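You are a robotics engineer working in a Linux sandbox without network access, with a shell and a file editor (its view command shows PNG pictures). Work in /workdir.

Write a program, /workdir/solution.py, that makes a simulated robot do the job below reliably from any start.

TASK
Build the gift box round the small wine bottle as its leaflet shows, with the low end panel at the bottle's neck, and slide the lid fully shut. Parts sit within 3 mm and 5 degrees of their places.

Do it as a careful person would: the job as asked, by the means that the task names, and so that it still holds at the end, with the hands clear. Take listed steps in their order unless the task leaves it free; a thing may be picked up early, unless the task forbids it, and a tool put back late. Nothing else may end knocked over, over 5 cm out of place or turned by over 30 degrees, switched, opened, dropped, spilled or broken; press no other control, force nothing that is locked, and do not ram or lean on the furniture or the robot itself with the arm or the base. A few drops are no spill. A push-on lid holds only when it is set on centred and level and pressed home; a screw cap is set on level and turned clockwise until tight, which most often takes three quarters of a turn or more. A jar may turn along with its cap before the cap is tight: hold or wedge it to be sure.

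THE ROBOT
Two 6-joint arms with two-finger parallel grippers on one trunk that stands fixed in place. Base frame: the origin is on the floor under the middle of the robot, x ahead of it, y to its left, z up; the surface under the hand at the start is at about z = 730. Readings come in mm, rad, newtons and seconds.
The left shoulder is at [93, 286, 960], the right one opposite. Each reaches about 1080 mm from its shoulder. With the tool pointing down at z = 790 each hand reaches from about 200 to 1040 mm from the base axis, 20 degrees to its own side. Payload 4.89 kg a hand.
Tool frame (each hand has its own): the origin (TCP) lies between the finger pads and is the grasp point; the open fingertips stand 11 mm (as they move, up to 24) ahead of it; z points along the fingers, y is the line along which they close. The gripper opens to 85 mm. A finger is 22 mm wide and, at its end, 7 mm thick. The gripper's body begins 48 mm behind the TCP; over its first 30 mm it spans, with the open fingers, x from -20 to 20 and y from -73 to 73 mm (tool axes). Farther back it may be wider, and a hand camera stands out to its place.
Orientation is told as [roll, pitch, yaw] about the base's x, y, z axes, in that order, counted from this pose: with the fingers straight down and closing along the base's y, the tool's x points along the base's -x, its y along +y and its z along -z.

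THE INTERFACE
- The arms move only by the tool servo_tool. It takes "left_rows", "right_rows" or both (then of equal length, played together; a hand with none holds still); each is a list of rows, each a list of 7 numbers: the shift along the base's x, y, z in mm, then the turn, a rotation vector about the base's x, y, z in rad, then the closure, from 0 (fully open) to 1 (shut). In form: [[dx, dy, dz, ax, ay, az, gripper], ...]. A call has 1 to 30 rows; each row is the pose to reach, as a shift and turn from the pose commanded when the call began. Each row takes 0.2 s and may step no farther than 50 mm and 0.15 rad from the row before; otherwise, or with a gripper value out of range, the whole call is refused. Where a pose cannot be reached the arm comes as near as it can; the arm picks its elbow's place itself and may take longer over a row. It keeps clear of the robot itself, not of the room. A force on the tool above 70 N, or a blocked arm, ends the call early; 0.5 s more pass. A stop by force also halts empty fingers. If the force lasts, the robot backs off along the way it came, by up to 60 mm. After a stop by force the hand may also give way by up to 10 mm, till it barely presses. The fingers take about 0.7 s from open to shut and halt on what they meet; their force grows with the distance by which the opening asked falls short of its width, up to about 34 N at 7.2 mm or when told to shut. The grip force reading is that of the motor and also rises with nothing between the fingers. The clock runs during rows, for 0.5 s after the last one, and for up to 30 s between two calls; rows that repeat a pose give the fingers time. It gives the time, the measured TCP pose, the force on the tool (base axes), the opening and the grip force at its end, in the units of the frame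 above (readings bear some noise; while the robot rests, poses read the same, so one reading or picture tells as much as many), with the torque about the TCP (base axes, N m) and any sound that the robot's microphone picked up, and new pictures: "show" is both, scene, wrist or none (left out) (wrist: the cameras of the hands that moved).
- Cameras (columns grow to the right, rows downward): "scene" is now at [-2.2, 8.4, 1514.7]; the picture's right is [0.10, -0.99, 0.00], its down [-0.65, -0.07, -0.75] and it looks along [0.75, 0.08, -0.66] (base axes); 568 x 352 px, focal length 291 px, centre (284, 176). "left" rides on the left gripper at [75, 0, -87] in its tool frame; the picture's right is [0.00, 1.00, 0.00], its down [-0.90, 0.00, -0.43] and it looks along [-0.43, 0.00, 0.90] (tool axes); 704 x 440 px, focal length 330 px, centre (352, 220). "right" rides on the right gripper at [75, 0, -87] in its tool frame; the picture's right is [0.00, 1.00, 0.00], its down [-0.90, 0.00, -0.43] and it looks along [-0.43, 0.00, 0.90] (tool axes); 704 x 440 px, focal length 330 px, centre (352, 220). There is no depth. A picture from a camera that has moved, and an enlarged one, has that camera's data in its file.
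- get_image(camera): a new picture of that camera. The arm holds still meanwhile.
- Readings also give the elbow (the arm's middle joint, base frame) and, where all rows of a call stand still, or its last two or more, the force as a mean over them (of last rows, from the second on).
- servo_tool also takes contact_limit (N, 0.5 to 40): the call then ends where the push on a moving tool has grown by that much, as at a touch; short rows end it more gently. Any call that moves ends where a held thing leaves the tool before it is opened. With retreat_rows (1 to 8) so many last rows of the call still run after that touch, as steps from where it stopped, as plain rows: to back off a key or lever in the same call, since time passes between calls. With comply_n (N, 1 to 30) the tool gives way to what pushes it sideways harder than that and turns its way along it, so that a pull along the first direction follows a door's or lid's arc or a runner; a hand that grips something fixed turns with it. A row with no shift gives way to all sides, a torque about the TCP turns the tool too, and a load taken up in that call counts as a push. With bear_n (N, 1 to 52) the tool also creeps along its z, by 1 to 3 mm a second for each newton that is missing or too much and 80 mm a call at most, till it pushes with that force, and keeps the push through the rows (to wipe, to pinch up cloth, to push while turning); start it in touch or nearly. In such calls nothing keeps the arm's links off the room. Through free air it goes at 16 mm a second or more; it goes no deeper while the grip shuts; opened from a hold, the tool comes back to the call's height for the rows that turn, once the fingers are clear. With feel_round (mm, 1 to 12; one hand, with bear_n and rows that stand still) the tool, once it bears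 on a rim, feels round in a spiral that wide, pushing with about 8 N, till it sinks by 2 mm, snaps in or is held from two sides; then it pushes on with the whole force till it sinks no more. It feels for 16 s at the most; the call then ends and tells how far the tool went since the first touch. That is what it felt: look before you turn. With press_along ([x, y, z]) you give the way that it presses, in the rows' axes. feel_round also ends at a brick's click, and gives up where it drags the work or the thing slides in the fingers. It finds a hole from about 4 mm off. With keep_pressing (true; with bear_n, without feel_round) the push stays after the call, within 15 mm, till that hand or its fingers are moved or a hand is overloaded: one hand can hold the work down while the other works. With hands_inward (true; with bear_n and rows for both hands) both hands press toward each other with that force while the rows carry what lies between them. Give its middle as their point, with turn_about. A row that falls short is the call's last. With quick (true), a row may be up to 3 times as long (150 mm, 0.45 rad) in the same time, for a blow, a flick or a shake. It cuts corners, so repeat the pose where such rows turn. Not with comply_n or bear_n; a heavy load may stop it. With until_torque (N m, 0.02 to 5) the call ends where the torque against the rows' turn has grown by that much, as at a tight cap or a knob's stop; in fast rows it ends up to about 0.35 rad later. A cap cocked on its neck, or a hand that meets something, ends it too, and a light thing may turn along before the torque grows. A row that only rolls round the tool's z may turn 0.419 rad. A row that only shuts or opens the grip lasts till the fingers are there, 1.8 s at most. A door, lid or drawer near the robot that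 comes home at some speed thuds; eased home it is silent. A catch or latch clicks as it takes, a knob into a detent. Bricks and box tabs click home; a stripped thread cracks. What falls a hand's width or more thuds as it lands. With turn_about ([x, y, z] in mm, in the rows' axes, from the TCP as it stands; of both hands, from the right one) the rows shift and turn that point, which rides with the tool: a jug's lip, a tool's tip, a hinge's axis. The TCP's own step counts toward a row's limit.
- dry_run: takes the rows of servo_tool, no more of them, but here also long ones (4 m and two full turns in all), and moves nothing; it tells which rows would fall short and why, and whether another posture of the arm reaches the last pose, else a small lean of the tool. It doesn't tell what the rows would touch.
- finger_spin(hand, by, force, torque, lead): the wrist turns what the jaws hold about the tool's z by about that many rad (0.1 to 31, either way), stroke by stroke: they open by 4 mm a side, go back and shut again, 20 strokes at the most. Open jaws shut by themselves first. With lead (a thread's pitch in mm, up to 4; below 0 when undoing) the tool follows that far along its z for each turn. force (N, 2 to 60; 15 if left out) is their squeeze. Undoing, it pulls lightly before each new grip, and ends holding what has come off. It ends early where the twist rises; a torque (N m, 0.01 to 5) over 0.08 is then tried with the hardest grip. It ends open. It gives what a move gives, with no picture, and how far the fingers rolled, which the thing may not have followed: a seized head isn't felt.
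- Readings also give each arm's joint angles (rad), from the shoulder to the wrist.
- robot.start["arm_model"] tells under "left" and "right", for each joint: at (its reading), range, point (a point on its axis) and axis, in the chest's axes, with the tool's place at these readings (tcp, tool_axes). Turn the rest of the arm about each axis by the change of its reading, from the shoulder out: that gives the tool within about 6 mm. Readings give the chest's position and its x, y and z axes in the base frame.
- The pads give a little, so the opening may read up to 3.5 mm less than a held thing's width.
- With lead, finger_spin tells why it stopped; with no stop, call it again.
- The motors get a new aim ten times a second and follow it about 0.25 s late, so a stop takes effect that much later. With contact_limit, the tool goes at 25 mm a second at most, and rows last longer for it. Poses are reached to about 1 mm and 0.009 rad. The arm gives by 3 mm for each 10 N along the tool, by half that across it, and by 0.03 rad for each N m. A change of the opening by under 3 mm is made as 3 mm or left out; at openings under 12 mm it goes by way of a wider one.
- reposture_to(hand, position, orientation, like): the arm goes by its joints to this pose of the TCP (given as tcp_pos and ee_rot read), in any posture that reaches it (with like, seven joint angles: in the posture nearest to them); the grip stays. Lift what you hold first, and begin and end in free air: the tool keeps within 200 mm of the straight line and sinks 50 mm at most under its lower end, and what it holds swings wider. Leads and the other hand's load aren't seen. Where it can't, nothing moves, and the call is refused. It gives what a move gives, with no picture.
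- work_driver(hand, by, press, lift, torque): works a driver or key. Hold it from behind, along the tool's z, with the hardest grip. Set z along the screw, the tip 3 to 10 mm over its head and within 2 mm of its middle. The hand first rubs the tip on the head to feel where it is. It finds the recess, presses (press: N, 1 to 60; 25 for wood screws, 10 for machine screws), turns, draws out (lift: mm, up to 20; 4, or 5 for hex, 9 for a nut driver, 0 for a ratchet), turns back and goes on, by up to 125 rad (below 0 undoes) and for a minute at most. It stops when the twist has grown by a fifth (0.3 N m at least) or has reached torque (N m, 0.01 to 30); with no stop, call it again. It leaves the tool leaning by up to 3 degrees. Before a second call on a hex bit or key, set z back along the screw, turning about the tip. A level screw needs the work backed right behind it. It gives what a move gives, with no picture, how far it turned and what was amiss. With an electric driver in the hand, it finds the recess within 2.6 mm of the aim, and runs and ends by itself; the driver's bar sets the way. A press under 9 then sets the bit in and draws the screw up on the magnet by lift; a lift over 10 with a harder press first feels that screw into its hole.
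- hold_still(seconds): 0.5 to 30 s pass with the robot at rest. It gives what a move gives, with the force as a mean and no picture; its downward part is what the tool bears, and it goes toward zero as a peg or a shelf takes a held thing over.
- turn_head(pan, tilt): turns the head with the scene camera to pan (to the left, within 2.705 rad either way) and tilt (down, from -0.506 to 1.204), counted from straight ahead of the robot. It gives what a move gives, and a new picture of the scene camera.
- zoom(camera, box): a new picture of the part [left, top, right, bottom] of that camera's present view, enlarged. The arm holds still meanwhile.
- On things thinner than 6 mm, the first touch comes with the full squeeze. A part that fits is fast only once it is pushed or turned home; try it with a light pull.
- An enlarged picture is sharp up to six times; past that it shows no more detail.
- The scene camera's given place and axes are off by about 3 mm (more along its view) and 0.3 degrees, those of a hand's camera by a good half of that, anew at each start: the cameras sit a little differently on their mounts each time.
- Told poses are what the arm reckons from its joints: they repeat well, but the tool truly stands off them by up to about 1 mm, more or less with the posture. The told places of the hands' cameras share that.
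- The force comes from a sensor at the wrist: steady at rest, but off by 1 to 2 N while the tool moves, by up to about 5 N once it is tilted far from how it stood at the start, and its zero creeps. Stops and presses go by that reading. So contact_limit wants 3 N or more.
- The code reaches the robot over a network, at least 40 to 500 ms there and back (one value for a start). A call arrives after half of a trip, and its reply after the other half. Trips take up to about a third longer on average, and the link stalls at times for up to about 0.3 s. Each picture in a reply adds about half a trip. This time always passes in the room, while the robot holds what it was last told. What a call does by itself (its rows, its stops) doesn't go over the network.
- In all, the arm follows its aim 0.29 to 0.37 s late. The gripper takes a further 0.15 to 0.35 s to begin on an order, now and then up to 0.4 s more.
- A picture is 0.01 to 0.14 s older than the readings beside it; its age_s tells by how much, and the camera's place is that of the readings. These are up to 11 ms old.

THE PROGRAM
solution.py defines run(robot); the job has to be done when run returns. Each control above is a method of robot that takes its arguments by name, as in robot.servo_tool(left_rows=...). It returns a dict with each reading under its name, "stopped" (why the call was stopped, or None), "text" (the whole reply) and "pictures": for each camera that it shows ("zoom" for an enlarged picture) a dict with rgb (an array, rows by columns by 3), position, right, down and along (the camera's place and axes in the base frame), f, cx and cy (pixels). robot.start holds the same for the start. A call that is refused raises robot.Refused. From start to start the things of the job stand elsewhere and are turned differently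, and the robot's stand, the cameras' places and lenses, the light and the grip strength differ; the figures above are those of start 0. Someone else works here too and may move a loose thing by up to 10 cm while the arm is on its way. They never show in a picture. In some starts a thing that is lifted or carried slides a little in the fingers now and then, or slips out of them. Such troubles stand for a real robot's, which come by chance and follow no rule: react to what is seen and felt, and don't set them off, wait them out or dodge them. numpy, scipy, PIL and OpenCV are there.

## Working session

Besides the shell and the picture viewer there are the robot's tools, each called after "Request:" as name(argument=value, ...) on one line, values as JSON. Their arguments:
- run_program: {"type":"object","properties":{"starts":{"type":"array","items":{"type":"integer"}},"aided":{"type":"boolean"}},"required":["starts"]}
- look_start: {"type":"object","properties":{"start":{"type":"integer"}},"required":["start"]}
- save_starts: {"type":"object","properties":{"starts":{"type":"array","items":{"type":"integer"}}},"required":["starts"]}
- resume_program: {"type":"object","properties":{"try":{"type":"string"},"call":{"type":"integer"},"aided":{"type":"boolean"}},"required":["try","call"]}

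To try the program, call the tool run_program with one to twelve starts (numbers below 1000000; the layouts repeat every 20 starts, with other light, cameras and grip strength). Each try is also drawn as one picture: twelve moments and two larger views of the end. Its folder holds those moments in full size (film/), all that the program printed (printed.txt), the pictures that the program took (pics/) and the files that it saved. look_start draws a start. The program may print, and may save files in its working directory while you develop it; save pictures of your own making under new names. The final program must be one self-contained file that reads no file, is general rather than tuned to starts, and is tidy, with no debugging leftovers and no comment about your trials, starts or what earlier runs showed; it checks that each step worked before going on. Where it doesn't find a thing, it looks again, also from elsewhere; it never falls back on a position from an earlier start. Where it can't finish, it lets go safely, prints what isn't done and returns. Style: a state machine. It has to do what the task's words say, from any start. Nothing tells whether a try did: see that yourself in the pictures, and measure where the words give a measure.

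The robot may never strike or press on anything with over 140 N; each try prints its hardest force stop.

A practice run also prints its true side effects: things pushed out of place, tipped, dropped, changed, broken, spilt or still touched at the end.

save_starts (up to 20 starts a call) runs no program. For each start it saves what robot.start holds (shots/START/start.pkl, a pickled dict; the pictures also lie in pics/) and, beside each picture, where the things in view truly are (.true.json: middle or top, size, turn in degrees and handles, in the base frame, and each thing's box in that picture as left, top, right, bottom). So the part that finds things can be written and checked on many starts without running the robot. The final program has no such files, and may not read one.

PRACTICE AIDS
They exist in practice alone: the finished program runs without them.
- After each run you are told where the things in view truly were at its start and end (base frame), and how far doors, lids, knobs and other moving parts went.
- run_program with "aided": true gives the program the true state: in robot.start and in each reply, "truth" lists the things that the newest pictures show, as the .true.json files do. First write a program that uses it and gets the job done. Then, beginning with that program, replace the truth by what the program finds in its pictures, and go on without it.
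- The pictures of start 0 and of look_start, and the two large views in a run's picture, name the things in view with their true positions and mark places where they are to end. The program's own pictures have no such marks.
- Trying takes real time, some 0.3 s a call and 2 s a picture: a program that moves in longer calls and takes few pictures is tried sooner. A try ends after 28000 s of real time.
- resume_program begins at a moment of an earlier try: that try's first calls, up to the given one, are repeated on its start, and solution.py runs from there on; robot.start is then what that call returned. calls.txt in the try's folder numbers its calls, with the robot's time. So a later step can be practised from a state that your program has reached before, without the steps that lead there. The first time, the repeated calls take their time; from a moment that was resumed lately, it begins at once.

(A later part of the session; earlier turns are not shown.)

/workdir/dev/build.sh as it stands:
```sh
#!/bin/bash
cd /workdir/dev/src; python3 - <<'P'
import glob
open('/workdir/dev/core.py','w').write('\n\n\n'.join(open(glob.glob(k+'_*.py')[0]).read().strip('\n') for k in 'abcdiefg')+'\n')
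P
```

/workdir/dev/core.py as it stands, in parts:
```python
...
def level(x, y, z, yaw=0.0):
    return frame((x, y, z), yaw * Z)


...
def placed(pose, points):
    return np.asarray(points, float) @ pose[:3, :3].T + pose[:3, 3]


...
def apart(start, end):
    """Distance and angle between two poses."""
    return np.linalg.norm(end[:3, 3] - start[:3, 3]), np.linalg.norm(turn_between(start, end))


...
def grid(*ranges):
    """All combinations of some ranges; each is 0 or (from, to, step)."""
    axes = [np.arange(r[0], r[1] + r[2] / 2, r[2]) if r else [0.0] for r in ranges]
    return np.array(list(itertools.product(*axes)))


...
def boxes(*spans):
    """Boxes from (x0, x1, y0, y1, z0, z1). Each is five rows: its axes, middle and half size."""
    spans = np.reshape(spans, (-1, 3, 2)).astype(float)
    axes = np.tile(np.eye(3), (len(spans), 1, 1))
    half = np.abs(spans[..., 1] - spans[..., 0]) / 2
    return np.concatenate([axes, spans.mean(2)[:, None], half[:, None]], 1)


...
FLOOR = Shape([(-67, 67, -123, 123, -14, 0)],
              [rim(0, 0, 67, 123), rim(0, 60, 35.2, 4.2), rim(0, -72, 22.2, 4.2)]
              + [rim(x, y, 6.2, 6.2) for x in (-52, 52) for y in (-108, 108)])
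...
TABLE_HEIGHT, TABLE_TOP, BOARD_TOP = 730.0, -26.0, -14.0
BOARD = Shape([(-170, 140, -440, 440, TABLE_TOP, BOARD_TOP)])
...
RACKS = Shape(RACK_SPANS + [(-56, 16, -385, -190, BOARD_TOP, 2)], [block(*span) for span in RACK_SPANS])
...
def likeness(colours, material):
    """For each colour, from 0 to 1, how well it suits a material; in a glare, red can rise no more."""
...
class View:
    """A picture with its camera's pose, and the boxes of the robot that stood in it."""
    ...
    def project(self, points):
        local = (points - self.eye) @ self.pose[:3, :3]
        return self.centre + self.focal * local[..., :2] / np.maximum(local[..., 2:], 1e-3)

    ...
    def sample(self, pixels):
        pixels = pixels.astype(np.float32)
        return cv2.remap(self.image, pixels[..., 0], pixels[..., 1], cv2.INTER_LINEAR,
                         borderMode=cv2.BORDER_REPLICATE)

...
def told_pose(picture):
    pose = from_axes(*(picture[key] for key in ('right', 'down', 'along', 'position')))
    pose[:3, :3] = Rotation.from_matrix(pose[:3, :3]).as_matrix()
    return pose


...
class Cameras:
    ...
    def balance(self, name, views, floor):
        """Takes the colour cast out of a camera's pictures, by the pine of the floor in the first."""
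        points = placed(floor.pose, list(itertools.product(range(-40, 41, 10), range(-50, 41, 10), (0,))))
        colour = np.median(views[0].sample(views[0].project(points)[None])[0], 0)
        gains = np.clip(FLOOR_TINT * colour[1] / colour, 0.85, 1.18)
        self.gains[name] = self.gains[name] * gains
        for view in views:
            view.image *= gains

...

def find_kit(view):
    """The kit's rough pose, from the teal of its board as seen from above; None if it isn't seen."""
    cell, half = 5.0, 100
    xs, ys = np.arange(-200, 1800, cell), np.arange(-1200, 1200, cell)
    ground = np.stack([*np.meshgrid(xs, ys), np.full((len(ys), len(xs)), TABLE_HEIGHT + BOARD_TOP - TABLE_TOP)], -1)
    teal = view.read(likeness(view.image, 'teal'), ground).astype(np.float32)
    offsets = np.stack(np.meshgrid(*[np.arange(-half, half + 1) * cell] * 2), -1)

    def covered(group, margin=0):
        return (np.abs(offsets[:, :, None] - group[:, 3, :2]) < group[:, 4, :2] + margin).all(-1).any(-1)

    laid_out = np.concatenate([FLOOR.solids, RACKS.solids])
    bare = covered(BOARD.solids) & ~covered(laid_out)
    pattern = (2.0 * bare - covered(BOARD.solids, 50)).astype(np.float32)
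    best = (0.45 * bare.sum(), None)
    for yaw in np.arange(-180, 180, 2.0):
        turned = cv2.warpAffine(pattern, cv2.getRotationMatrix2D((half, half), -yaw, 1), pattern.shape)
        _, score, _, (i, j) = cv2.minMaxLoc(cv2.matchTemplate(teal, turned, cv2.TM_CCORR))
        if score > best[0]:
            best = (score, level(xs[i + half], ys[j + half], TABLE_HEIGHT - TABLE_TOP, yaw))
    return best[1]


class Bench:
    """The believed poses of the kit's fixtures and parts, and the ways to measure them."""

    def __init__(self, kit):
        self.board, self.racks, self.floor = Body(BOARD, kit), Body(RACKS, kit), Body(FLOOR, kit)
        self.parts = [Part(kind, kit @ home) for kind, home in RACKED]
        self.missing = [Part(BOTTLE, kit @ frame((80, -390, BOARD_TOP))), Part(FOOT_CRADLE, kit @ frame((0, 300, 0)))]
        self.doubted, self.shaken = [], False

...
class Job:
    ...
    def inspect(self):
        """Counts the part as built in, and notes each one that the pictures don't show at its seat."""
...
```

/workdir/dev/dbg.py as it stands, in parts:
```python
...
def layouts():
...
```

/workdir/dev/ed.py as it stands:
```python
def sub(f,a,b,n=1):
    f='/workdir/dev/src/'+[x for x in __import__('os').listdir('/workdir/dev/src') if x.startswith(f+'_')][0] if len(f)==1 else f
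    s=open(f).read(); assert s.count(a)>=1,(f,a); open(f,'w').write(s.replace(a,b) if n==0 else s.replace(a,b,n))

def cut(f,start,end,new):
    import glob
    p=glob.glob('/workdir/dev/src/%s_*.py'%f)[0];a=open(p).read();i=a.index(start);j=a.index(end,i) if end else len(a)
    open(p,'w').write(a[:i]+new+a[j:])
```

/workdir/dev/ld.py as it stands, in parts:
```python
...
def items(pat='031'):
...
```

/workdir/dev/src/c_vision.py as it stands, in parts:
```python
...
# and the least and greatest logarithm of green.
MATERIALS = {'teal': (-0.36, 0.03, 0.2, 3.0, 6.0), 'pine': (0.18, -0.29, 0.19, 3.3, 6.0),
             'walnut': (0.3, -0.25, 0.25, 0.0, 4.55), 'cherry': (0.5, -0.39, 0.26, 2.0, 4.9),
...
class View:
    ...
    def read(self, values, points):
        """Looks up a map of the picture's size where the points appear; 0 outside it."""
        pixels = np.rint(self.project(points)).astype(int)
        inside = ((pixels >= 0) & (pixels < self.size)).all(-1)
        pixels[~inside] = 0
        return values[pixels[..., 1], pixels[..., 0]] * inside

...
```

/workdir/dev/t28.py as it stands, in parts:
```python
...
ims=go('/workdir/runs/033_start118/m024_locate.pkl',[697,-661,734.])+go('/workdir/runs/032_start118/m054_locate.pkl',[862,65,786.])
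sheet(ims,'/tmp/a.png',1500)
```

```bash
cd /workdir/dev; cat replay.py | head -60; cat > t37.py <<'EOF'
import sys,glob,json,os,pickle
import numpy as np, cv2
from PIL import Image
import core
from core import *
from replay import layouts
L=layouts()
def first_pics():
    seen={}
    for d in sorted(glob.glob('/workdir/runs/0*_start*')):
        s=int(d.split('start')[1])
        for f in sorted(glob.glob(d+'/pics/00[1-9]_scene.json')):
            j=json.load(open(f))
            if abs(j['along'][1])<0.02 and abs(j['along'][2]+0.6816)<0.02:
                seen[s]=f;break
    return seen
def load(f):
    j=json.load(open(f)); j['rgb']=np.array(Image.open(f[:-4]+'png').convert('RGB')); return j
def view(p,g=np.ones(3)): return View(p,told_pose(p),g,boxes((0,1,0,1,-10,-9)))
def kit(s):
    fl=[v for k,v in L[s%20].items() if 'floor' in k][0][0]
    return level(fl[0],fl[1],756)
def cols(v,K):
    out=[]
    g=grid((-160,130,10),(-430,430,10),0)+BOARD_TOP*Z
    laid=np.concatenate([FLOOR.solids,RACKS.solids])
    bare=~((np.abs(g[:,None,:2]-laid[:,3,:2])<laid[:,4,:2]+20).all(-1).any(-1))
    strip=grid((-230,150,10),(470,570,10),0)+TABLE_TOP*Z
    for pts in (g[bare],grid((-40,40,10),(-50,40,10),0),np.concatenate([strip,strip*(1,-1,1)])):
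        c=np.median(v.sample(v.project(placed(K,pts))[None])[0],0); l=np.log(c+5)
        out+= [l[0]-l[1],l[2]-l[1],l[1]]
    return out
if __name__=='__main__':
    rows=[]
    for s,f in first_pics().items():
        p=load(f); rows.append([s,p['f'],*cols(view(p),kit(s))])
    rows=np.array(rows); np.set_printoptions(precision=2,suppress=True,linewidth=150)
    print(len(rows)); print('mean',rows[:,1:].mean(0)); print('sd',rows[:,1:].std(0)); print('min',rows[:,1:].min(0)); print('max',rows[:,1:].max(0))
    off=np.hypot(rows[:,2]+.36,rows[:,3]-.03)
    for k in np.argsort(-off)[:12]: print(int(rows[k,0]),rows[k,1:],round(off[k],2))
EOF
OMP_NUM_THREADS=1 python3 t37.py
```

```text
from dbg import *
import pickle,glob
np.set_printoptions(precision=1,suppress=True,linewidth=200)
KINDS={k.name:k for k,_ in STEPS}
import os,functools,core
@functools.lru_cache(2)
def thumbs(d):
    fs=sorted(glob.glob(d+'/pics/*.png'));return fs,[cv2.resize(cv2.imread(f,0),(32,20),interpolation=cv2.INTER_AREA).astype(float) for f in fs]
def reblur(path,w):
    old=cv2.imdecode(w.image,1).astype(np.float32)
    fs,T=thumbs(os.path.dirname(path));t=cv2.resize(cv2.cvtColor(old,cv2.COLOR_RGB2GRAY),(32,20),interpolation=cv2.INTER_AREA)
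    e=[np.std(x/x.mean()-t/t.mean()) for x in T];raw=cv2.imread(fs[np.argmin(e)])[:,:,::-1].astype(np.float32)
    g=np.median(old/np.maximum(cv2.GaussianBlur(raw,(0,0),.8),1),(0,1))
    return View(dict(rgb=raw,f=1,cx=0,cy=0),None,np.array(g),None).image
def load(path):
    vs,B,args=pickle.load(open(path,'rb'))
    views=[]
    for w in vs:
        v=View.__new__(View);v.__dict__.update({k:x for k,x in w.__dict__.items() if k in('pose','size','focal','centre','robot_solids')});v.image=reblur(path,w);views.append(v)
    bench=Bench(B[0][1]);bench.floor.pose=B[2][1];bench.parts=[];bench.missing=[]
    for n,p,s in B[3:]:
        q=Part(KINDS[n],p);q.step=s;bench.parts.append(q)
    return views,bench,args
class FakeArm:
    def __init__(s,pose,part): s.pose=pose;s.load=part;s.hold=inverse(pose)@part.pose
    def carry(s,p): s.hold=inverse(s.pose)@p.pose
def facepts(body,eye,m=2.0):
    P=[]
    for b in body.solids:
        for k in range(3):
            for s in (-1,1):
                n=s*b[k];c=b[3]+n*b[4,k]
                if unit(eye-c)@n<0.2: continue
                i,j=[a for a in range(3) if a!=k]
                if min(b[4,i],b[4,j])<m: continue
                for u in np.linspace(-1,1,5):
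                    for v in np.linspace(-1,1,5):
                        P.append((c+u*(b[4,i]-m)*b[i]+v*(b[4,j]-m)*b[j],abs(n[2])>.7))
    return PTraceback (most recent call last):
  File "/workdir/dev/t37.py", line 36, in <module>
    p=load(f); rows.append([s,p['f'],*cols(view(p),kit(s))])
                                                   ~~~^^^
  File "/workdir/dev/t37.py", line 21, in kit
    fl=[v for k,v in L[s%20].items() if 'floor' in k][0][0]
       ~~~~~~~~~~~~~~~~~~~~~~~~~~~~~~~~~~~~~~~~~~~~~~^^^
IndexError: list index out of range
```

```bash
cd /workdir/dev; cat dbg.py | head -40; python3 - <<'EOF'
import re
s=open('t37.py').read()
s=s.replace("""    fl=[v for k,v in L[s%20].items() if 'floor' in k][0][0]
    return level(fl[0],fl[1],756)""","""    fl=[v for k,v in L[s%20].items() if 'lid' in k][0][0]
    return level(fl[0]+20,fl[1]+286,756)""")
open('t37.py','w').write(s)
EOF
OMP_NUM_THREADS=1 python3 t37.py
```

```text
import cv2,numpy as np
from core import *
def overlay(view,bodies,scenery,scale=2,crop=None,gain=1.0):
    im=np.clip(view.image*gain,0,255).astype(np.uint8)[:,:,::-1]
    im=cv2.resize(im,None,fx=scale,fy=scale,interpolation=cv2.INTER_CUBIC)
    for t in traces_of([view],bodies,scenery) if bodies else []:
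        t.match(2);m=t.misses()
        for p,s,e in zip(t.pixels,t.strength,m):
            c=(0,255,0) if s>0 and abs(e)<1.3 else (0,0,255)
            q=((p+0.5)*scale-0.5).round().astype(int)
            cv2.circle(im,tuple(map(int,q)),1 if scale>=1.5 else 0,c,-1)
    if crop is not None:
        x0,y0,x1,y1=(np.array(crop)*scale).astype(int);im=im[max(y0,0):y1,max(x0,0):x1]
    return im
def around(view,bodies,pad=15):
    px=view.project(np.concatenate([b.corners for b in bodies]))
    return [*np.clip(px.min(0)-pad,0,view.size),*np.clip(px.max(0)+pad,0,view.size)]
def sheet(ims,name,width=1500):
    rows=[];row=[];w=0
    for im in ims:
        if im.size==0: continue
        if im.shape[1]>width: im=cv2.resize(im,None,fx=width/im.shape[1],fy=width/im.shape[1],interpolation=cv2.INTER_AREA)[:,:width]
        if w+im.shape[1]>width: rows.append(row);row=[];w=0
        row.append(im);w+=im.shape[1]+4
    rows.append(row)
    H=sum(max(i.shape[0] for i in r)+4 for r in rows)
    M=np.zeros((H,width,3),np.uint8);y=0
    for r in rows:
        x=0
        for i in r: M[y:y+i.shape[0],x:x+i.shape[1]]=i;x+=i.shape[1]+4
        y+=max(i.shape[0] for i in r)+4
    cv2.imwrite(name,M)
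def vec(pose): return np.r_[pose[:3,3],Rotation.from_matrix(pose[:3,:3]).as_rotvec(degrees=True)]
def layouts():
    import re
    L={};s=None
    for line in open('/workdir/tab.txt'):
        if line.startswith('---'): s=int(line.split()[1]);L[s]={};continue
        m=re.match(r'\s+([a-z ]+?)\s+\[(.*?)\] \[(.*?)\] (\S+) (\S+)',line)
        if m: L[s][m.group(1)]=(np.array(eval(m.group(2))),float(m.group(4)),float(m.group(5)))
115
mean [247.68  -0.3    0.02   4.86   0.14  -0.27   5.27   0.03  -0.01   4.76]
sd [25.02  0.04  0.04  0.12  0.04  0.04  0.11  0.04  0.04  0.12]
min [210.6   -0.4   -0.14   4.49   0.    -0.45   4.94  -0.07  -0.18   4.43]
max [291.9   -0.21   0.12   5.18   0.23  -0.17   5.55   0.13   0.2    5.1 ]
60011 [220.6   -0.25  -0.14   4.85   0.21  -0.45   5.26   0.09  -0.18   4.75] 0.2
30 [259.6   -0.21  -0.03   4.84   0.23  -0.31   5.27   0.12  -0.05   4.79] 0.16
116 [241.    -0.21  -0.02   4.96   0.16  -0.32   5.39   0.11  -0.05   4.86] 0.15
138 [248.7   -0.22  -0.03   4.8    0.23  -0.33   5.23   0.11  -0.07   4.69] 0.15
5 [219.9   -0.23  -0.03   5.01   0.15  -0.32   5.41   0.1   -0.07   4.85] 0.14
134 [280.8   -0.25  -0.01   4.86   0.21  -0.31   5.28   0.09  -0.05   4.78] 0.12
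7000 [210.6   -0.24   0.02   4.6    0.21  -0.32   5.01   0.13  -0.04   4.5 ] 0.12
130 [291.7   -0.27  -0.05   4.95   0.17  -0.34   5.36   0.07  -0.08   4.85] 0.12
21 [213.7   -0.26  -0.03   4.67   0.2   -0.34   5.11   0.07  -0.06   4.61] 0.12
131 [284.1   -0.25  -0.02   4.96   0.19  -0.32   5.36   0.11  -0.06   4.88] 0.12
54 [227.9   -0.26  -0.02   4.84   0.19  -0.32   5.26   0.07  -0.05   4.85] 0.11
500018 [227.3   -0.26  -0.02   4.98   0.13  -0.28   5.38   0.06  -0.06   4.92] 0.11
```

```bash
cd /workdir/dev; cat ed.py; python3 - <<'EOF'
from ed import *
cut('e','def find_kit(view):','class Bench:','''def find_kit(view):
    """The kit's rough pose, from the teal of its board as seen from above; None if it isn't seen.

    The camera's colour cast is not known yet, so the best of several is taken.
    """
    cell, half = 5.0, 100
    xs, ys = np.arange(-200, 1800, cell), np.arange(-1200, 1200, cell)
    ground = np.stack([*np.meshgrid(xs, ys), np.full((len(ys), len(xs)), TABLE_HEIGHT + BOARD_TOP - TABLE_TOP)], -1)
    casts = np.exp(grid((-0.16, 0.16, 0.16), 0, (-0.16, 0.16, 0.16)))
    teals = [view.read(likeness(view.image * cast, 'teal'), ground).astype(np.float32) for cast in casts]
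    offsets = np.stack(np.meshgrid(*[np.arange(-half, half + 1) * cell] * 2), -1)

    def covered(group, margin=0):
        return (np.abs(offsets[:, :, None] - group[:, 3, :2]) < group[:, 4, :2] + margin).all(-1).any(-1)

    laid_out = np.concatenate([FLOOR.solids, RACKS.solids])
    bare = covered(BOARD.solids) & ~covered(laid_out)
    pattern = (2.0 * bare - covered(BOARD.solids, 50)).astype(np.float32)
    best = (0.45 * bare.sum(), None)
    for yaw, teal in itertools.product(np.arange(-180, 180, 2.0), teals):
        turned = cv2.warpAffine(pattern, cv2.getRotationMatrix2D((half, half), -yaw, 1), pattern.shape)
        _, score, _, (i, j) = cv2.minMaxLoc(cv2.matchTemplate(teal, turned, cv2.TM_CCORR))
        if score > best[0]:
            best = (score, level(xs[i + half], ys[j + half], TABLE_HEIGHT - TABLE_TOP, yaw))
    return best[1]


''')
sub('d',"colour, 0.85, 1.18)","colour, 0.72, 1.4)")
EOF
bash build.sh; sed -n '/^def find_kit/,/^class Bench/p' core.py | tail -8
cat > t38.py <<'EOF'
from t37 import *
import time,inspect,good_035 as old
src=inspect.getsource(core.find_kit).replace('return best[1]','return best[0]/bare.sum(),best[1]').replace('0.45 * bare','0.0 * bare').replace('np.arange(-180, 180, 2.0)','YAWS')
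ns=dict(vars(core),YAWS=np.r_[np.arange(-6,7,2.0),90,180]);exec(src,ns);new=ns['find_kit']
src=inspect.getsource(old.find_kit).replace('return best[1]','return best[0]/bare.sum(),best[1]').replace('0.45 * bare','0.0 * bare').replace('np.arange(-180, 180, 2.0)','YAWS')
ns2=dict(vars(old),YAWS=ns['YAWS']);exec(src,ns2);oldf=ns2['find_kit']
rng=np.random.default_rng(1);R=[]
P=first_pics()
t=time.time();print(core.find_kit(view(load(P[60011])))[:3,3],kit(60011)[:3,3],time.time()-t)
for s,f in P.items():
    p=load(f);row=[s]
    g=np.exp(rng.uniform(-.17,.17,3)*(1,0,1))
    for fn,gg in ((oldf,np.ones(3)),(new,np.ones(3)),(new,g)):
        sc,k=fn(view(p,gg));row+=[sc,*apart(k,kit(s))]
    R.append(row)
R=np.array(R);np.set_printoptions(precision=2,suppress=True,linewidth=150)
print('min',R[:,1:].min(0));print('mean',R[:,1:].mean(0));print('max',R[:,1:].max(0))
for k in np.argsort(R[:,1])[:5]:print(R[k])
for k in np.argsort(R[:,7])[:5]:print(R[k])
EOF
OMP_NUM_THREADS=1 python3 t38.py
```

```text
def sub(f,a,b,n=1):
    f='/workdir/dev/src/'+[x for x in __import__('os').listdir('/workdir/dev/src') if x.startswith(f+'_')][0] if len(f)==1 else f
    s=open(f).read(); assert s.count(a)>=1,(f,a); open(f,'w').write(s.replace(a,b) if n==0 else s.replace(a,b,n))

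def cut(f,start,end,new):
    import glob
    p=glob.glob('/workdir/dev/src/%s_*.py'%f)[0];a=open(p).read();i=a.index(start);j=a.index(end,i) if end else len(a)
    open(p,'w').write(a[:i]+new+a[j:])
        turned = cv2.warpAffine(pattern, cv2.getRotationMatrix2D((half, half), -yaw, 1), pattern.shape)
        _, score, _, (i, j) = cv2.minMaxLoc(cv2.matchTemplate(teal, turned, cv2.TM_CCORR))
        if score > best[0]:
            best = (score, level(xs[i + half], ys[j + half], TABLE_HEIGHT - TABLE_TOP, yaw))
    return best[1]


class Bench:
[685.  70. 756.] [685.  70. 756.] 2.5733933448791504
min [0.35 0.   0.   0.49 0.   0.   0.57 0.   0.  ]
mean [0.63 6.72 0.   0.64 6.65 0.   0.64 6.87 0.  ]
max [ 0.71 18.03  0.    0.71 18.03  0.    0.7  15.81  0.  ]
[60011.       0.35     7.07     0.       0.65     0.       0.       0.65     0.       0.  ]
[30.    0.48  0.    0.    0.65  5.    0.    0.64  5.    0.  ]
[40016.       0.49     5.       0.       0.49     5.       0.       0.57     7.07     0.  ]
[138.     0.55   7.07   0.     0.63   7.07   0.     0.63   7.07   0.  ]
[116.     0.55   7.07   0.     0.63   5.     0.     0.64  10.     0.  ]
[40016.       0.49     5.       0.       0.49     5.       0.       0.57     7.07     0.  ]
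[104.     0.6    7.07   0.     0.6    7.07   0.     0.58  11.18   0.  ]
[999987.        0.59     10.        0.        0.59     10.        0.        0.59     15.81      0.  ]
[60004.       0.59     5.       0.       0.59     5.       0.       0.6      5.       0.  ]
[127.     0.58   7.07   0.     0.6   11.18   0.     0.6   11.18   0.  ]
```

Request:
save_starts(starts=[70000,70001,70002,70003,70004,70005,70006,70007,70008,70009,70010,70011,70012,70013,70014,70015,70016,70017,70018,70019])

```text
shots/70000: start.pkl, pics/000_scene.true.json, pics/000_right.true.json, pics/000_left.true.json
shots/70001: start.pkl, pics/000_scene.true.json, pics/000_right.true.json, pics/000_left.true.json
shots/70002: start.pkl, pics/000_scene.true.json, pics/000_right.true.json, pics/000_left.true.json
shots/70003: start.pkl, pics/000_scene.true.json, pics/000_right.true.json, pics/000_left.true.json
shots/70004: start.pkl, pics/000_scene.true.json, pics/000_right.true.json, pics/000_left.true.json
shots/70005: start.pkl, pics/000_scene.true.json, pics/000_right.true.json, pics/000_left.true.json
shots/70006: start.pkl, pics/000_scene.true.json, pics/000_right.true.json, pics/000_left.true.json
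shots/70007: start.pkl, pics/000_scene.true.json, pics/000_right.true.json, pics/000_left.true.json
shots/70008: start.pkl, pics/000_scene.true.json, pics/000_right.true.json, pics/000_left.true.json
shots/70009: start.pkl, pics/000_scene.true.json, pics/000_right.true.json, pics/000_left.true.json
shots/70010: start.pkl, pics/000_scene.true.json, pics/000_right.true.json, pics/000_left.true.json
shots/70011: start.pkl, pics/000_scene.true.json, pics/000_right.true.json, pics/000_left.true.json
shots/70012: start.pkl, pics/000_scene.true.json, pics/000_right.true.json, pics/000_left.true.json
shots/70013: start.pkl, pics/000_scene.true.json, pics/000_right.true.json, pics/000_left.true.json
shots/70014: start.pkl, pics/000_scene.true.json, pics/000_right.true.json, pics/000_left.true.json
shots/70015: start.pkl, pics/000_scene.true.json, pics/000_right.true.json, pics/000_left.true.json
shots/70016: start.pkl, pics/000_scene.true.json, pics/000_right.true.json, pics/000_left.true.json
shots/70017: start.pkl, pics/000_scene.true.json, pics/000_right.true.json, pics/000_left.true.json
shots/70018: start.pkl, pics/000_scene.true.json, pics/000_right.true.json, pics/000_left.true.json
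shots/70019: start.pkl, pics/000_scene.true.json, pics/000_right.true.json, pics/000_left.true.json
```

```bash
cd /workdir/dev; cat > t39.py <<'EOF'
from t37 import *
import inspect
P=first_pics()
ims=[]
for s in (40016,104,999987,60004):
    im=cv2.imread(P[s][:-4]+'png');ims.append(im);print(s,np.round(cols(view(load(P[s])),kit(s)),2))
cv2.imwrite('/tmp/a.png',np.vstack([np.hstack(ims[:2]),np.hstack(ims[2:])]))
src=inspect.getsource(core.find_kit).replace('return best[1]','return best[0]/bare.sum(),best[1]').replace('0.45 * bare','0.0 * bare').replace('180, 2.0)','180, 6.0)')
ns=dict(vars(core));exec(src,ns);new=ns['find_kit']
out=[]
for s in list(P)[::4]:
    p=load(P[s]);v=view(p)
    px=v.project(placed(kit(s),BOARD.corners)).astype(np.int32)
    cv2.fillConvexPoly(p['rgb'],cv2.convexHull(px),(120,120,120))
    out.append(round(float(new(view(p))[0]),2))
print('false',sorted(out))
EOF
OMP_NUM_THREADS=1 python3 t39.py
```

```text
40016 [-0.3  0.   5.2  0.  -0.2  5.6  0.  -0.   5.1]
104 [-0.3  0.   4.8  0.1 -0.3  5.3 -0.  -0.   4.8]
999987 [-0.3 -0.   4.8  0.2 -0.3  5.2  0.1 -0.   4.7]
60004 [-0.3  0.1  4.7  0.1 -0.2  5.2 -0.   0.1  4.7]
false [0.11, 0.12, 0.12, 0.12, 0.13, 0.13, 0.13, 0.14, 0.14, 0.14, 0.14, 0.15, 0.15, 0.15, 0.16, 0.17, 0.18, 0.18, 0.19, 0.19, 0.19, 0.19, 0.2, 0.2, 0.2, 0.22, 0.23, 0.23, 0.29]
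```

View /tmp/a.png

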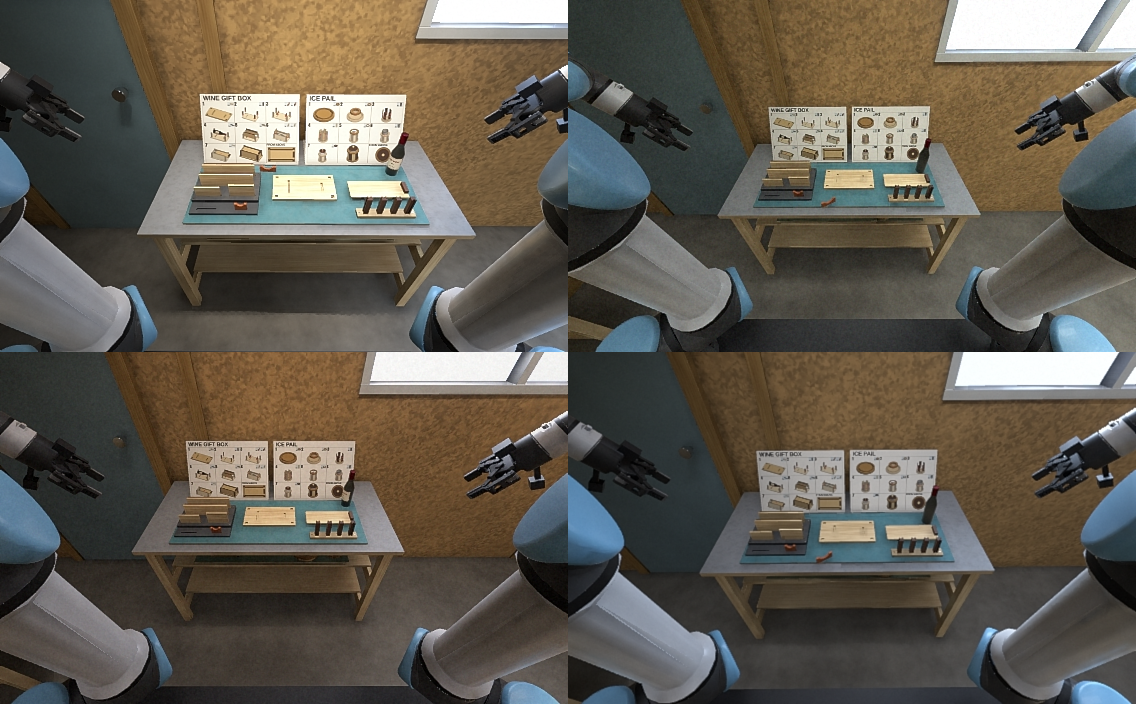

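```bash
cd /workdir/dev; grep -n "'teal'" src/*.py | cut -c1-140; python3 - <<'EOF'
from ed import *
sub('c',"'teal': (-0.36, 0.03, 0.2, 3.0, 6.0)","'teal': (-0.33, 0.03, 0.2, 3.0, 5.33)")
sub('e',"0.45 * bare.sum()","0.38 * bare.sum()")
EOF
bash build.sh; sed -i "s/src=inspect.getsource(core.find_kit).replace('return best\[1\]','return best\[0\]\/bare.sum(),best\[1\]').replace('0.45/src=inspect.getsource(core.find_kit).replace('return best[1]','return best[0]\/bare.sum(),best[1]').replace('0.38/" t38.py t39.py; OMP_NUM_THREADS=1 python3 t38.py; OMP_NUM_THREADS=1 python3 t39.py | tail -1
```

```text
src/c_vision.py:8:MATERIALS = {'teal': (-0.36, 0.03, 0.2, 3.0, 6.0), 'pine': (0.18, -0.29, 0.19, 3.3, 6.0),
src/e_bench.py:16:    teals = [view.read(likeness(view.image * cast, 'teal'), ground).astype(np.float32) for cast in casts]
[685.  70. 756.] [685.  70. 756.] 2.216214656829834
min [0.35 0.   0.   0.58 0.   0.   0.58 0.   0.  ]
mean [0.63 6.72 0.   0.65 6.57 0.   0.65 6.63 0.  ]
max [ 0.71 18.03  0.    0.7  18.03  0.    0.7  18.03  0.  ]
[60011.       0.35     7.07     0.       0.63     0.       0.       0.66     0.       0.  ]
[30.    0.48  0.    0.    0.64  7.07  0.    0.64  5.    0.  ]
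[40016.       0.49     5.       0.       0.58     5.       0.       0.59     7.07     0.  ]
[138.     0.55   7.07   0.     0.61  11.18   0.     0.62   7.07   0.  ]
[116.     0.55   7.07   0.     0.66   5.     0.     0.62   7.07   0.  ]
[104.     0.6    7.07   0.     0.6    7.07   0.     0.58   5.     0.  ]
[40016.       0.49     5.       0.       0.58     5.       0.       0.59     7.07     0.  ]
[46.    0.6   7.07  0.    0.59 11.18  0.    0.59 11.18  0.  ]
[999987.        0.59     10.        0.        0.6      10.        0.        0.6      10.        0.  ]
[60004.       0.59     5.       0.       0.59    10.       0.       0.6     10.       0.  ]
false [0.14, 0.14, 0.15, 0.16, 0.16, 0.16, 0.17, 0.17, 0.17, 0.17, 0.17, 0.18, 0.18, 0.19, 0.2, 0.2, 0.2, 0.2, 0.2, 0.2, 0.21, 0.21, 0.22, 0.23, 0.24, 0.24, 0.25, 0.26, 0.27]
```

Request:
save_starts(starts=[70020,70021,70022,70023,70024,70025,70026,70027,70028,70029,70030,70031,70032,70033,70034,70035,70036,70037,70038,70039])

```text
shots/70020: start.pkl, pics/000_scene.true.json, pics/000_right.true.json, pics/000_left.true.json
shots/70021: start.pkl, pics/000_scene.true.json, pics/000_right.true.json, pics/000_left.true.json
shots/70022: start.pkl, pics/000_scene.true.json, pics/000_right.true.json, pics/000_left.true.json
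shots/70023: start.pkl, pics/000_scene.true.json, pics/000_right.true.json, pics/000_left.true.json
shots/70024: start.pkl, pics/000_scene.true.json, pics/000_right.true.json, pics/000_left.true.json
shots/70025: start.pkl, pics/000_scene.true.json, pics/000_right.true.json, pics/000_left.true.json
shots/70026: start.pkl, pics/000_scene.true.json, pics/000_right.true.json, pics/000_left.true.json
shots/70027: start.pkl, pics/000_scene.true.json, pics/000_right.true.json, pics/000_left.true.json
shots/70028: start.pkl, pics/000_scene.true.json, pics/000_right.true.json, pics/000_left.true.json
shots/70029: start.pkl, pics/000_scene.true.json, pics/000_right.true.json, pics/000_left.true.json
shots/70030: start.pkl, pics/000_scene.true.json, pics/000_right.true.json, pics/000_left.true.json
shots/70031: start.pkl, pics/000_scene.true.json, pics/000_right.true.json, pics/000_left.true.json
shots/70032: start.pkl, pics/000_scene.true.json, pics/000_right.true.json, pics/000_left.true.json
shots/70033: start.pkl, pics/000_scene.true.json, pics/000_right.true.json, pics/000_left.true.json
shots/70034: start.pkl, pics/000_scene.true.json, pics/000_right.true.json, pics/000_left.true.json
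shots/70035: start.pkl, pics/000_scene.true.json, pics/000_right.true.json, pics/000_left.true.json
shots/70036: start.pkl, pics/000_scene.true.json, pics/000_right.true.json, pics/000_left.true.json
shots/70037: start.pkl, pics/000_scene.true.json, pics/000_right.true.json, pics/000_left.true.json
shots/70038: start.pkl, pics/000_scene.true.json, pics/000_right.true.json, pics/000_left.true.json
shots/70039: start.pkl, pics/000_scene.true.json, pics/000_right.true.json, pics/000_left.true.json
```

Request:
save_starts(starts=[70040,70041,70042,70043,70044,70045,70046,70047,70048,70049,70050,70051,70052,70053,70054,70055,70056,70057,70058,70059])

```text
shots/70040: start.pkl, pics/000_scene.true.json, pics/000_right.true.json, pics/000_left.true.json
shots/70041: start.pkl, pics/000_scene.true.json, pics/000_right.true.json, pics/000_left.true.json
shots/70042: start.pkl, pics/000_scene.true.json, pics/000_right.true.json, pics/000_left.true.json
shots/70043: start.pkl, pics/000_scene.true.json, pics/000_right.true.json, pics/000_left.true.json
shots/70044: start.pkl, pics/000_scene.true.json, pics/000_right.true.json, pics/000_left.true.json
shots/70045: start.pkl, pics/000_scene.true.json, pics/000_right.true.json, pics/000_left.true.json
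shots/70046: start.pkl, pics/000_scene.true.json, pics/000_right.true.json, pics/000_left.true.json
shots/70047: start.pkl, pics/000_scene.true.json, pics/000_right.true.json, pics/000_left.true.json
shots/70048: start.pkl, pics/000_scene.true.json, pics/000_right.true.json, pics/000_left.true.json
shots/70049: start.pkl, pics/000_scene.true.json, pics/000_right.true.json, pics/000_left.true.json
shots/70050: start.pkl, pics/000_scene.true.json, pics/000_right.true.json, pics/000_left.true.json
shots/70051: start.pkl, pics/000_scene.true.json, pics/000_right.true.json, pics/000_left.true.json
shots/70052: start.pkl, pics/000_scene.true.json, pics/000_right.true.json, pics/000_left.true.json
shots/70053: start.pkl, pics/000_scene.true.json, pics/000_right.true.json, pics/000_left.true.json
shots/70054: start.pkl, pics/000_scene.true.json, pics/000_right.true.json, pics/000_left.true.json
shots/70055: start.pkl, pics/000_scene.true.json, pics/000_right.true.json, pics/000_left.true.json
shots/70056: start.pkl, pics/000_scene.true.json, pics/000_right.true.json, pics/000_left.true.json
shots/70057: start.pkl, pics/000_scene.true.json, pics/000_right.true.json, pics/000_left.true.json
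shots/70058: start.pkl, pics/000_scene.true.json, pics/000_right.true.json, pics/000_left.true.json
shots/70059: start.pkl, pics/000_scene.true.json, pics/000_right.true.json, pics/000_left.true.json
```

Request:
save_starts(starts=[70060,70061,70062,70063,70064,70065,70066,70067,70068,70069,70070,70071,70072,70073,70074,70075,70076,70077,70078,70079])

```text
shots/70060: start.pkl, pics/000_scene.true.json, pics/000_right.true.json, pics/000_left.true.json
shots/70061: start.pkl, pics/000_scene.true.json, pics/000_right.true.json, pics/000_left.true.json
shots/70062: start.pkl, pics/000_scene.true.json, pics/000_right.true.json, pics/000_left.true.json
shots/70063: start.pkl, pics/000_scene.true.json, pics/000_right.true.json, pics/000_left.true.json
shots/70064: start.pkl, pics/000_scene.true.json, pics/000_right.true.json, pics/000_left.true.json
shots/70065: start.pkl, pics/000_scene.true.json, pics/000_right.true.json, pics/000_left.true.json
shots/70066: start.pkl, pics/000_scene.true.json, pics/000_right.true.json, pics/000_left.true.json
shots/70067: start.pkl, pics/000_scene.true.json, pics/000_right.true.json, pics/000_left.true.json
shots/70068: start.pkl, pics/000_scene.true.json, pics/000_right.true.json, pics/000_left.true.json
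shots/70069: start.pkl, pics/000_scene.true.json, pics/000_right.true.json, pics/000_left.true.json
shots/70070: start.pkl, pics/000_scene.true.json, pics/000_right.true.json, pics/000_left.true.json
shots/70071: start.pkl, pics/000_scene.true.json, pics/000_right.true.json, pics/000_left.true.json
shots/70072: start.pkl, pics/000_scene.true.json, pics/000_right.true.json, pics/000_left.true.json
shots/70073: start.pkl, pics/000_scene.true.json, pics/000_right.true.json, pics/000_left.true.json
shots/70074: start.pkl, pics/000_scene.true.json, pics/000_right.true.json, pics/000_left.true.json
shots/70075: start.pkl, pics/000_scene.true.json, pics/000_right.true.json, pics/000_left.true.json
shots/70076: start.pkl, pics/000_scene.true.json, pics/000_right.true.json, pics/000_left.true.json
shots/70077: start.pkl, pics/000_scene.true.json, pics/000_right.true.json, pics/000_left.true.json
shots/70078: start.pkl, pics/000_scene.true.json, pics/000_right.true.json, pics/000_left.true.json
shots/70079: start.pkl, pics/000_scene.true.json, pics/000_right.true.json, pics/000_left.true.json
```

Request:
save_starts(starts=[70080,70081,70082,70083,70084,70085,70086,70087,70088,70089,70090,70091,70092,70093,70094,70095,70096,70097,70098,70099])

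```text
shots/70080: start.pkl, pics/000_scene.true.json, pics/000_right.true.json, pics/000_left.true.json
shots/70081: start.pkl, pics/000_scene.true.json, pics/000_right.true.json, pics/000_left.true.json
shots/70082: start.pkl, pics/000_scene.true.json, pics/000_right.true.json, pics/000_left.true.json
shots/70083: start.pkl, pics/000_scene.true.json, pics/000_right.true.json, pics/000_left.true.json
shots/70084: start.pkl, pics/000_scene.true.json, pics/000_right.true.json, pics/000_left.true.json
shots/70085: start.pkl, pics/000_scene.true.json, pics/000_right.true.json, pics/000_left.true.json
shots/70086: start.pkl, pics/000_scene.true.json, pics/000_right.true.json, pics/000_left.true.json
shots/70087: start.pkl, pics/000_scene.true.json, pics/000_right.true.json, pics/000_left.true.json
shots/70088: start.pkl, pics/000_scene.true.json, pics/000_right.true.json, pics/000_left.true.json
shots/70089: start.pkl, pics/000_scene.true.json, pics/000_right.true.json, pics/000_left.true.json
shots/70090: start.pkl, pics/000_scene.true.json, pics/000_right.true.json, pics/000_left.true.json
shots/70091: start.pkl, pics/000_scene.true.json, pics/000_right.true.json, pics/000_left.true.json
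shots/70092: start.pkl, pics/000_scene.true.json, pics/000_right.true.json, pics/000_left.true.json
shots/70093: start.pkl, pics/000_scene.true.json, pics/000_right.true.json, pics/000_left.true.json
shots/70094: start.pkl, pics/000_scene.true.json, pics/000_right.true.json, pics/000_left.true.json
shots/70095: start.pkl, pics/000_scene.true.json, pics/000_right.true.json, pics/000_left.true.json
shots/70096: start.pkl, pics/000_scene.true.json, pics/000_right.true.json, pics/000_left.true.json
shots/70097: start.pkl, pics/000_scene.true.json, pics/000_right.true.json, pics/000_left.true.json
shots/70098: start.pkl, pics/000_scene.true.json, pics/000_right.true.json, pics/000_left.true.json
shots/70099: start.pkl, pics/000_scene.true.json, pics/000_right.true.json, pics/000_left.true.json
```

Request:
save_starts(starts=[70100,70101,70102,70103,70104,70105,70106,70107,70108,70109,70110,70111,70112,70113,70114,70115,70116,70117,70118,70119])

```text
shots/70100: start.pkl, pics/000_scene.true.json, pics/000_right.true.json, pics/000_left.true.json
shots/70101: start.pkl, pics/000_scene.true.json, pics/000_right.true.json, pics/000_left.true.json
shots/70102: start.pkl, pics/000_scene.true.json, pics/000_right.true.json, pics/000_left.true.json
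shots/70103: start.pkl, pics/000_scene.true.json, pics/000_right.true.json, pics/000_left.true.json
shots/70104: start.pkl, pics/000_scene.true.json, pics/000_right.true.json, pics/000_left.true.json
shots/70105: start.pkl, pics/000_scene.true.json, pics/000_right.true.json, pics/000_left.true.json
shots/70106: start.pkl, pics/000_scene.true.json, pics/000_right.true.json, pics/000_left.true.json
shots/70107: start.pkl, pics/000_scene.true.json, pics/000_right.true.json, pics/000_left.true.json
shots/70108: start.pkl, pics/000_scene.true.json, pics/000_right.true.json, pics/000_left.true.json
shots/70109: start.pkl, pics/000_scene.true.json, pics/000_right.true.json, pics/000_left.true.json
shots/70110: start.pkl, pics/000_scene.true.json, pics/000_right.true.json, pics/000_left.true.json
shots/70111: start.pkl, pics/000_scene.true.json, pics/000_right.true.json, pics/000_left.true.json
shots/70112: start.pkl, pics/000_scene.true.json, pics/000_right.true.json, pics/000_left.true.json
shots/70113: start.pkl, pics/000_scene.true.json, pics/000_right.true.json, pics/000_left.true.json
shots/70114: start.pkl, pics/000_scene.true.json, pics/000_right.true.json, pics/000_left.true.json
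shots/70115: start.pkl, pics/000_scene.true.json, pics/000_right.true.json, pics/000_left.true.json
shots/70116: start.pkl, pics/000_scene.true.json, pics/000_right.true.json, pics/000_left.true.json
shots/70117: start.pkl, pics/000_scene.true.json, pics/000_right.true.json, pics/000_left.true.json
shots/70118: start.pkl, pics/000_scene.true.json, pics/000_right.true.json, pics/000_left.true.json
shots/70119: start.pkl, pics/000_scene.true.json, pics/000_right.true.json, pics/000_left.true.json
```

Request:
save_starts(starts=[70120,70121,70122,70123,70124,70125,70126,70127,70128,70129,70130,70131,70132,70133,70134,70135,70136,70137,70138,70139])

```text
shots/70120: start.pkl, pics/000_scene.true.json, pics/000_right.true.json, pics/000_left.true.json
shots/70121: start.pkl, pics/000_scene.true.json, pics/000_right.true.json, pics/000_left.true.json
shots/70122: start.pkl, pics/000_scene.true.json, pics/000_right.true.json, pics/000_left.true.json
shots/70123: start.pkl, pics/000_scene.true.json, pics/000_right.true.json, pics/000_left.true.json
shots/70124: start.pkl, pics/000_scene.true.json, pics/000_right.true.json, pics/000_left.true.json
shots/70125: start.pkl, pics/000_scene.true.json, pics/000_right.true.json, pics/000_left.true.json
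shots/70126: start.pkl, pics/000_scene.true.json, pics/000_right.true.json, pics/000_left.true.json
shots/70127: start.pkl, pics/000_scene.true.json, pics/000_right.true.json, pics/000_left.true.json
shots/70128: start.pkl, pics/000_scene.true.json, pics/000_right.true.json, pics/000_left.true.json
shots/70129: start.pkl, pics/000_scene.true.json, pics/000_right.true.json, pics/000_left.true.json
shots/70130: start.pkl, pics/000_scene.true.json, pics/000_right.true.json, pics/000_left.true.json
shots/70131: start.pkl, pics/000_scene.true.json, pics/000_right.true.json, pics/000_left.true.json
shots/70132: start.pkl, pics/000_scene.true.json, pics/000_right.true.json, pics/000_left.true.json
shots/70133: start.pkl, pics/000_scene.true.json, pics/000_right.true.json, pics/000_left.true.json
shots/70134: start.pkl, pics/000_scene.true.json, pics/000_right.true.json, pics/000_left.true.json
shots/70135: start.pkl, pics/000_scene.true.json, pics/000_right.true.json, pics/000_left.true.json
shots/70136: start.pkl, pics/000_scene.true.json, pics/000_right.true.json, pics/000_left.true.json
shots/70137: start.pkl, pics/000_scene.true.json, pics/000_right.true.json, pics/000_left.true.json
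shots/70138: start.pkl, pics/000_scene.true.json, pics/000_right.true.json, pics/000_left.true.json
shots/70139: start.pkl, pics/000_scene.true.json, pics/000_right.true.json, pics/000_left.true.json
```

Request:
save_starts(starts=[70140,70141,70142,70143,70144,70145,70146,70147,70148,70149,70150,70151,70152,70153,70154,70155,70156,70157,70158,70159])

```text
shots/70140: start.pkl, pics/000_scene.true.json, pics/000_right.true.json, pics/000_left.true.json
shots/70141: start.pkl, pics/000_scene.true.json, pics/000_right.true.json, pics/000_left.true.json
shots/70142: start.pkl, pics/000_scene.true.json, pics/000_right.true.json, pics/000_left.true.json
shots/70143: start.pkl, pics/000_scene.true.json, pics/000_right.true.json, pics/000_left.true.json
shots/70144: start.pkl, pics/000_scene.true.json, pics/000_right.true.json, pics/000_left.true.json
shots/70145: start.pkl, pics/000_scene.true.json, pics/000_right.true.json, pics/000_left.true.json
shots/70146: start.pkl, pics/000_scene.true.json, pics/000_right.true.json, pics/000_left.true.json
shots/70147: start.pkl, pics/000_scene.true.json, pics/000_right.true.json, pics/000_left.true.json
shots/70148: start.pkl, pics/000_scene.true.json, pics/000_right.true.json, pics/000_left.true.json
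shots/70149: start.pkl, pics/000_scene.true.json, pics/000_right.true.json, pics/000_left.true.json
shots/70150: start.pkl, pics/000_scene.true.json, pics/000_right.true.json, pics/000_left.true.json
shots/70151: start.pkl, pics/000_scene.true.json, pics/000_right.true.json, pics/000_left.true.json
shots/70152: start.pkl, pics/000_scene.true.json, pics/000_right.true.json, pics/000_left.true.json
shots/70153: start.pkl, pics/000_scene.true.json, pics/000_right.true.json, pics/000_left.true.json
shots/70154: start.pkl, pics/000_scene.true.json, pics/000_right.true.json, pics/000_left.true.json
shots/70155: start.pkl, pics/000_scene.true.json, pics/000_right.true.json, pics/000_left.true.json
shots/70156: start.pkl, pics/000_scene.true.json, pics/000_right.true.json, pics/000_left.true.json
shots/70157: start.pkl, pics/000_scene.true.json, pics/000_right.true.json, pics/000_left.true.json
shots/70158: start.pkl, pics/000_scene.true.json, pics/000_right.true.json, pics/000_left.true.json
shots/70159: start.pkl, pics/000_scene.true.json, pics/000_right.true.json, pics/000_left.true.json
```

Request:
save_starts(starts=[70160,70161,70162,70163,70164,70165,70166,70167,70168,70169,70170,70171,70172,70173,70174,70175,70176,70177,70178,70179])

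```text
shots/70160: start.pkl, pics/000_scene.true.json, pics/000_right.true.json, pics/000_left.true.json
shots/70161: start.pkl, pics/000_scene.true.json, pics/000_right.true.json, pics/000_left.true.json
shots/70162: start.pkl, pics/000_scene.true.json, pics/000_right.true.json, pics/000_left.true.json
shots/70163: start.pkl, pics/000_scene.true.json, pics/000_right.true.json, pics/000_left.true.json
shots/70164: start.pkl, pics/000_scene.true.json, pics/000_right.true.json, pics/000_left.true.json
shots/70165: start.pkl, pics/000_scene.true.json, pics/000_right.true.json, pics/000_left.true.json
shots/70166: start.pkl, pics/000_scene.true.json, pics/000_right.true.json, pics/000_left.true.json
shots/70167: start.pkl, pics/000_scene.true.json, pics/000_right.true.json, pics/000_left.true.json
shots/70168: start.pkl, pics/000_scene.true.json, pics/000_right.true.json, pics/000_left.true.json
shots/70169: start.pkl, pics/000_scene.true.json, pics/000_right.true.json, pics/000_left.true.json
shots/70170: start.pkl, pics/000_scene.true.json, pics/000_right.true.json, pics/000_left.true.json
shots/70171: start.pkl, pics/000_scene.true.json, pics/000_right.true.json, pics/000_left.true.json
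shots/70172: start.pkl, pics/000_scene.true.json, pics/000_right.true.json, pics/000_left.true.json
shots/70173: start.pkl, pics/000_scene.true.json, pics/000_right.true.json, pics/000_left.true.json
shots/70174: start.pkl, pics/000_scene.true.json, pics/000_right.true.json, pics/000_left.true.json
shots/70175: start.pkl, pics/000_scene.true.json, pics/000_right.true.json, pics/000_left.true.json
shots/70176: start.pkl, pics/000_scene.true.json, pics/000_right.true.json, pics/000_left.true.json
shots/70177: start.pkl, pics/000_scene.true.json, pics/000_right.true.json, pics/000_left.true.json
shots/70178: start.pkl, pics/000_scene.true.json, pics/000_right.true.json, pics/000_left.true.json
shots/70179: start.pkl, pics/000_scene.true.json, pics/000_right.true.json, pics/000_left.true.json
```

Request:
save_starts(starts=[70180,70181,70182,70183,70184,70185,70186,70187,70188,70189,70190,70191,70192,70193,70194,70195,70196,70197,70198,70199])

```text
shots/70180: start.pkl, pics/000_scene.true.json, pics/000_right.true.json, pics/000_left.true.json
shots/70181: start.pkl, pics/000_scene.true.json, pics/000_right.true.json, pics/000_left.true.json
shots/70182: start.pkl, pics/000_scene.true.json, pics/000_right.true.json, pics/000_left.true.json
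shots/70183: start.pkl, pics/000_scene.true.json, pics/000_right.true.json, pics/000_left.true.json
shots/70184: start.pkl, pics/000_scene.true.json, pics/000_right.true.json, pics/000_left.true.json
shots/70185: start.pkl, pics/000_scene.true.json, pics/000_right.true.json, pics/000_left.true.json
shots/70186: start.pkl, pics/000_scene.true.json, pics/000_right.true.json, pics/000_left.true.json
shots/70187: start.pkl, pics/000_scene.true.json, pics/000_right.true.json, pics/000_left.true.json
shots/70188: start.pkl, pics/000_scene.true.json, pics/000_right.true.json, pics/000_left.true.json
shots/70189: start.pkl, pics/000_scene.true.json, pics/000_right.true.json, pics/000_left.true.json
shots/70190: start.pkl, pics/000_scene.true.json, pics/000_right.true.json, pics/000_left.true.json
shots/70191: start.pkl, pics/000_scene.true.json, pics/000_right.true.json, pics/000_left.true.json
shots/70192: start.pkl, pics/000_scene.true.json, pics/000_right.true.json, pics/000_left.true.json
shots/70193: start.pkl, pics/000_scene.true.json, pics/000_right.true.json, pics/000_left.true.json
shots/70194: start.pkl, pics/000_scene.true.json, pics/000_right.true.json, pics/000_left.true.json
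shots/70195: start.pkl, pics/000_scene.true.json, pics/000_right.true.json, pics/000_left.true.json
shots/70196: start.pkl, pics/000_scene.true.json, pics/000_right.true.json, pics/000_left.true.json
shots/70197: start.pkl, pics/000_scene.true.json, pics/000_right.true.json, pics/000_left.true.json
shots/70198: start.pkl, pics/000_scene.true.json, pics/000_right.true.json, pics/000_left.true.json
shots/70199: start.pkl, pics/000_scene.true.json, pics/000_right.true.json, pics/000_left.true.json
```

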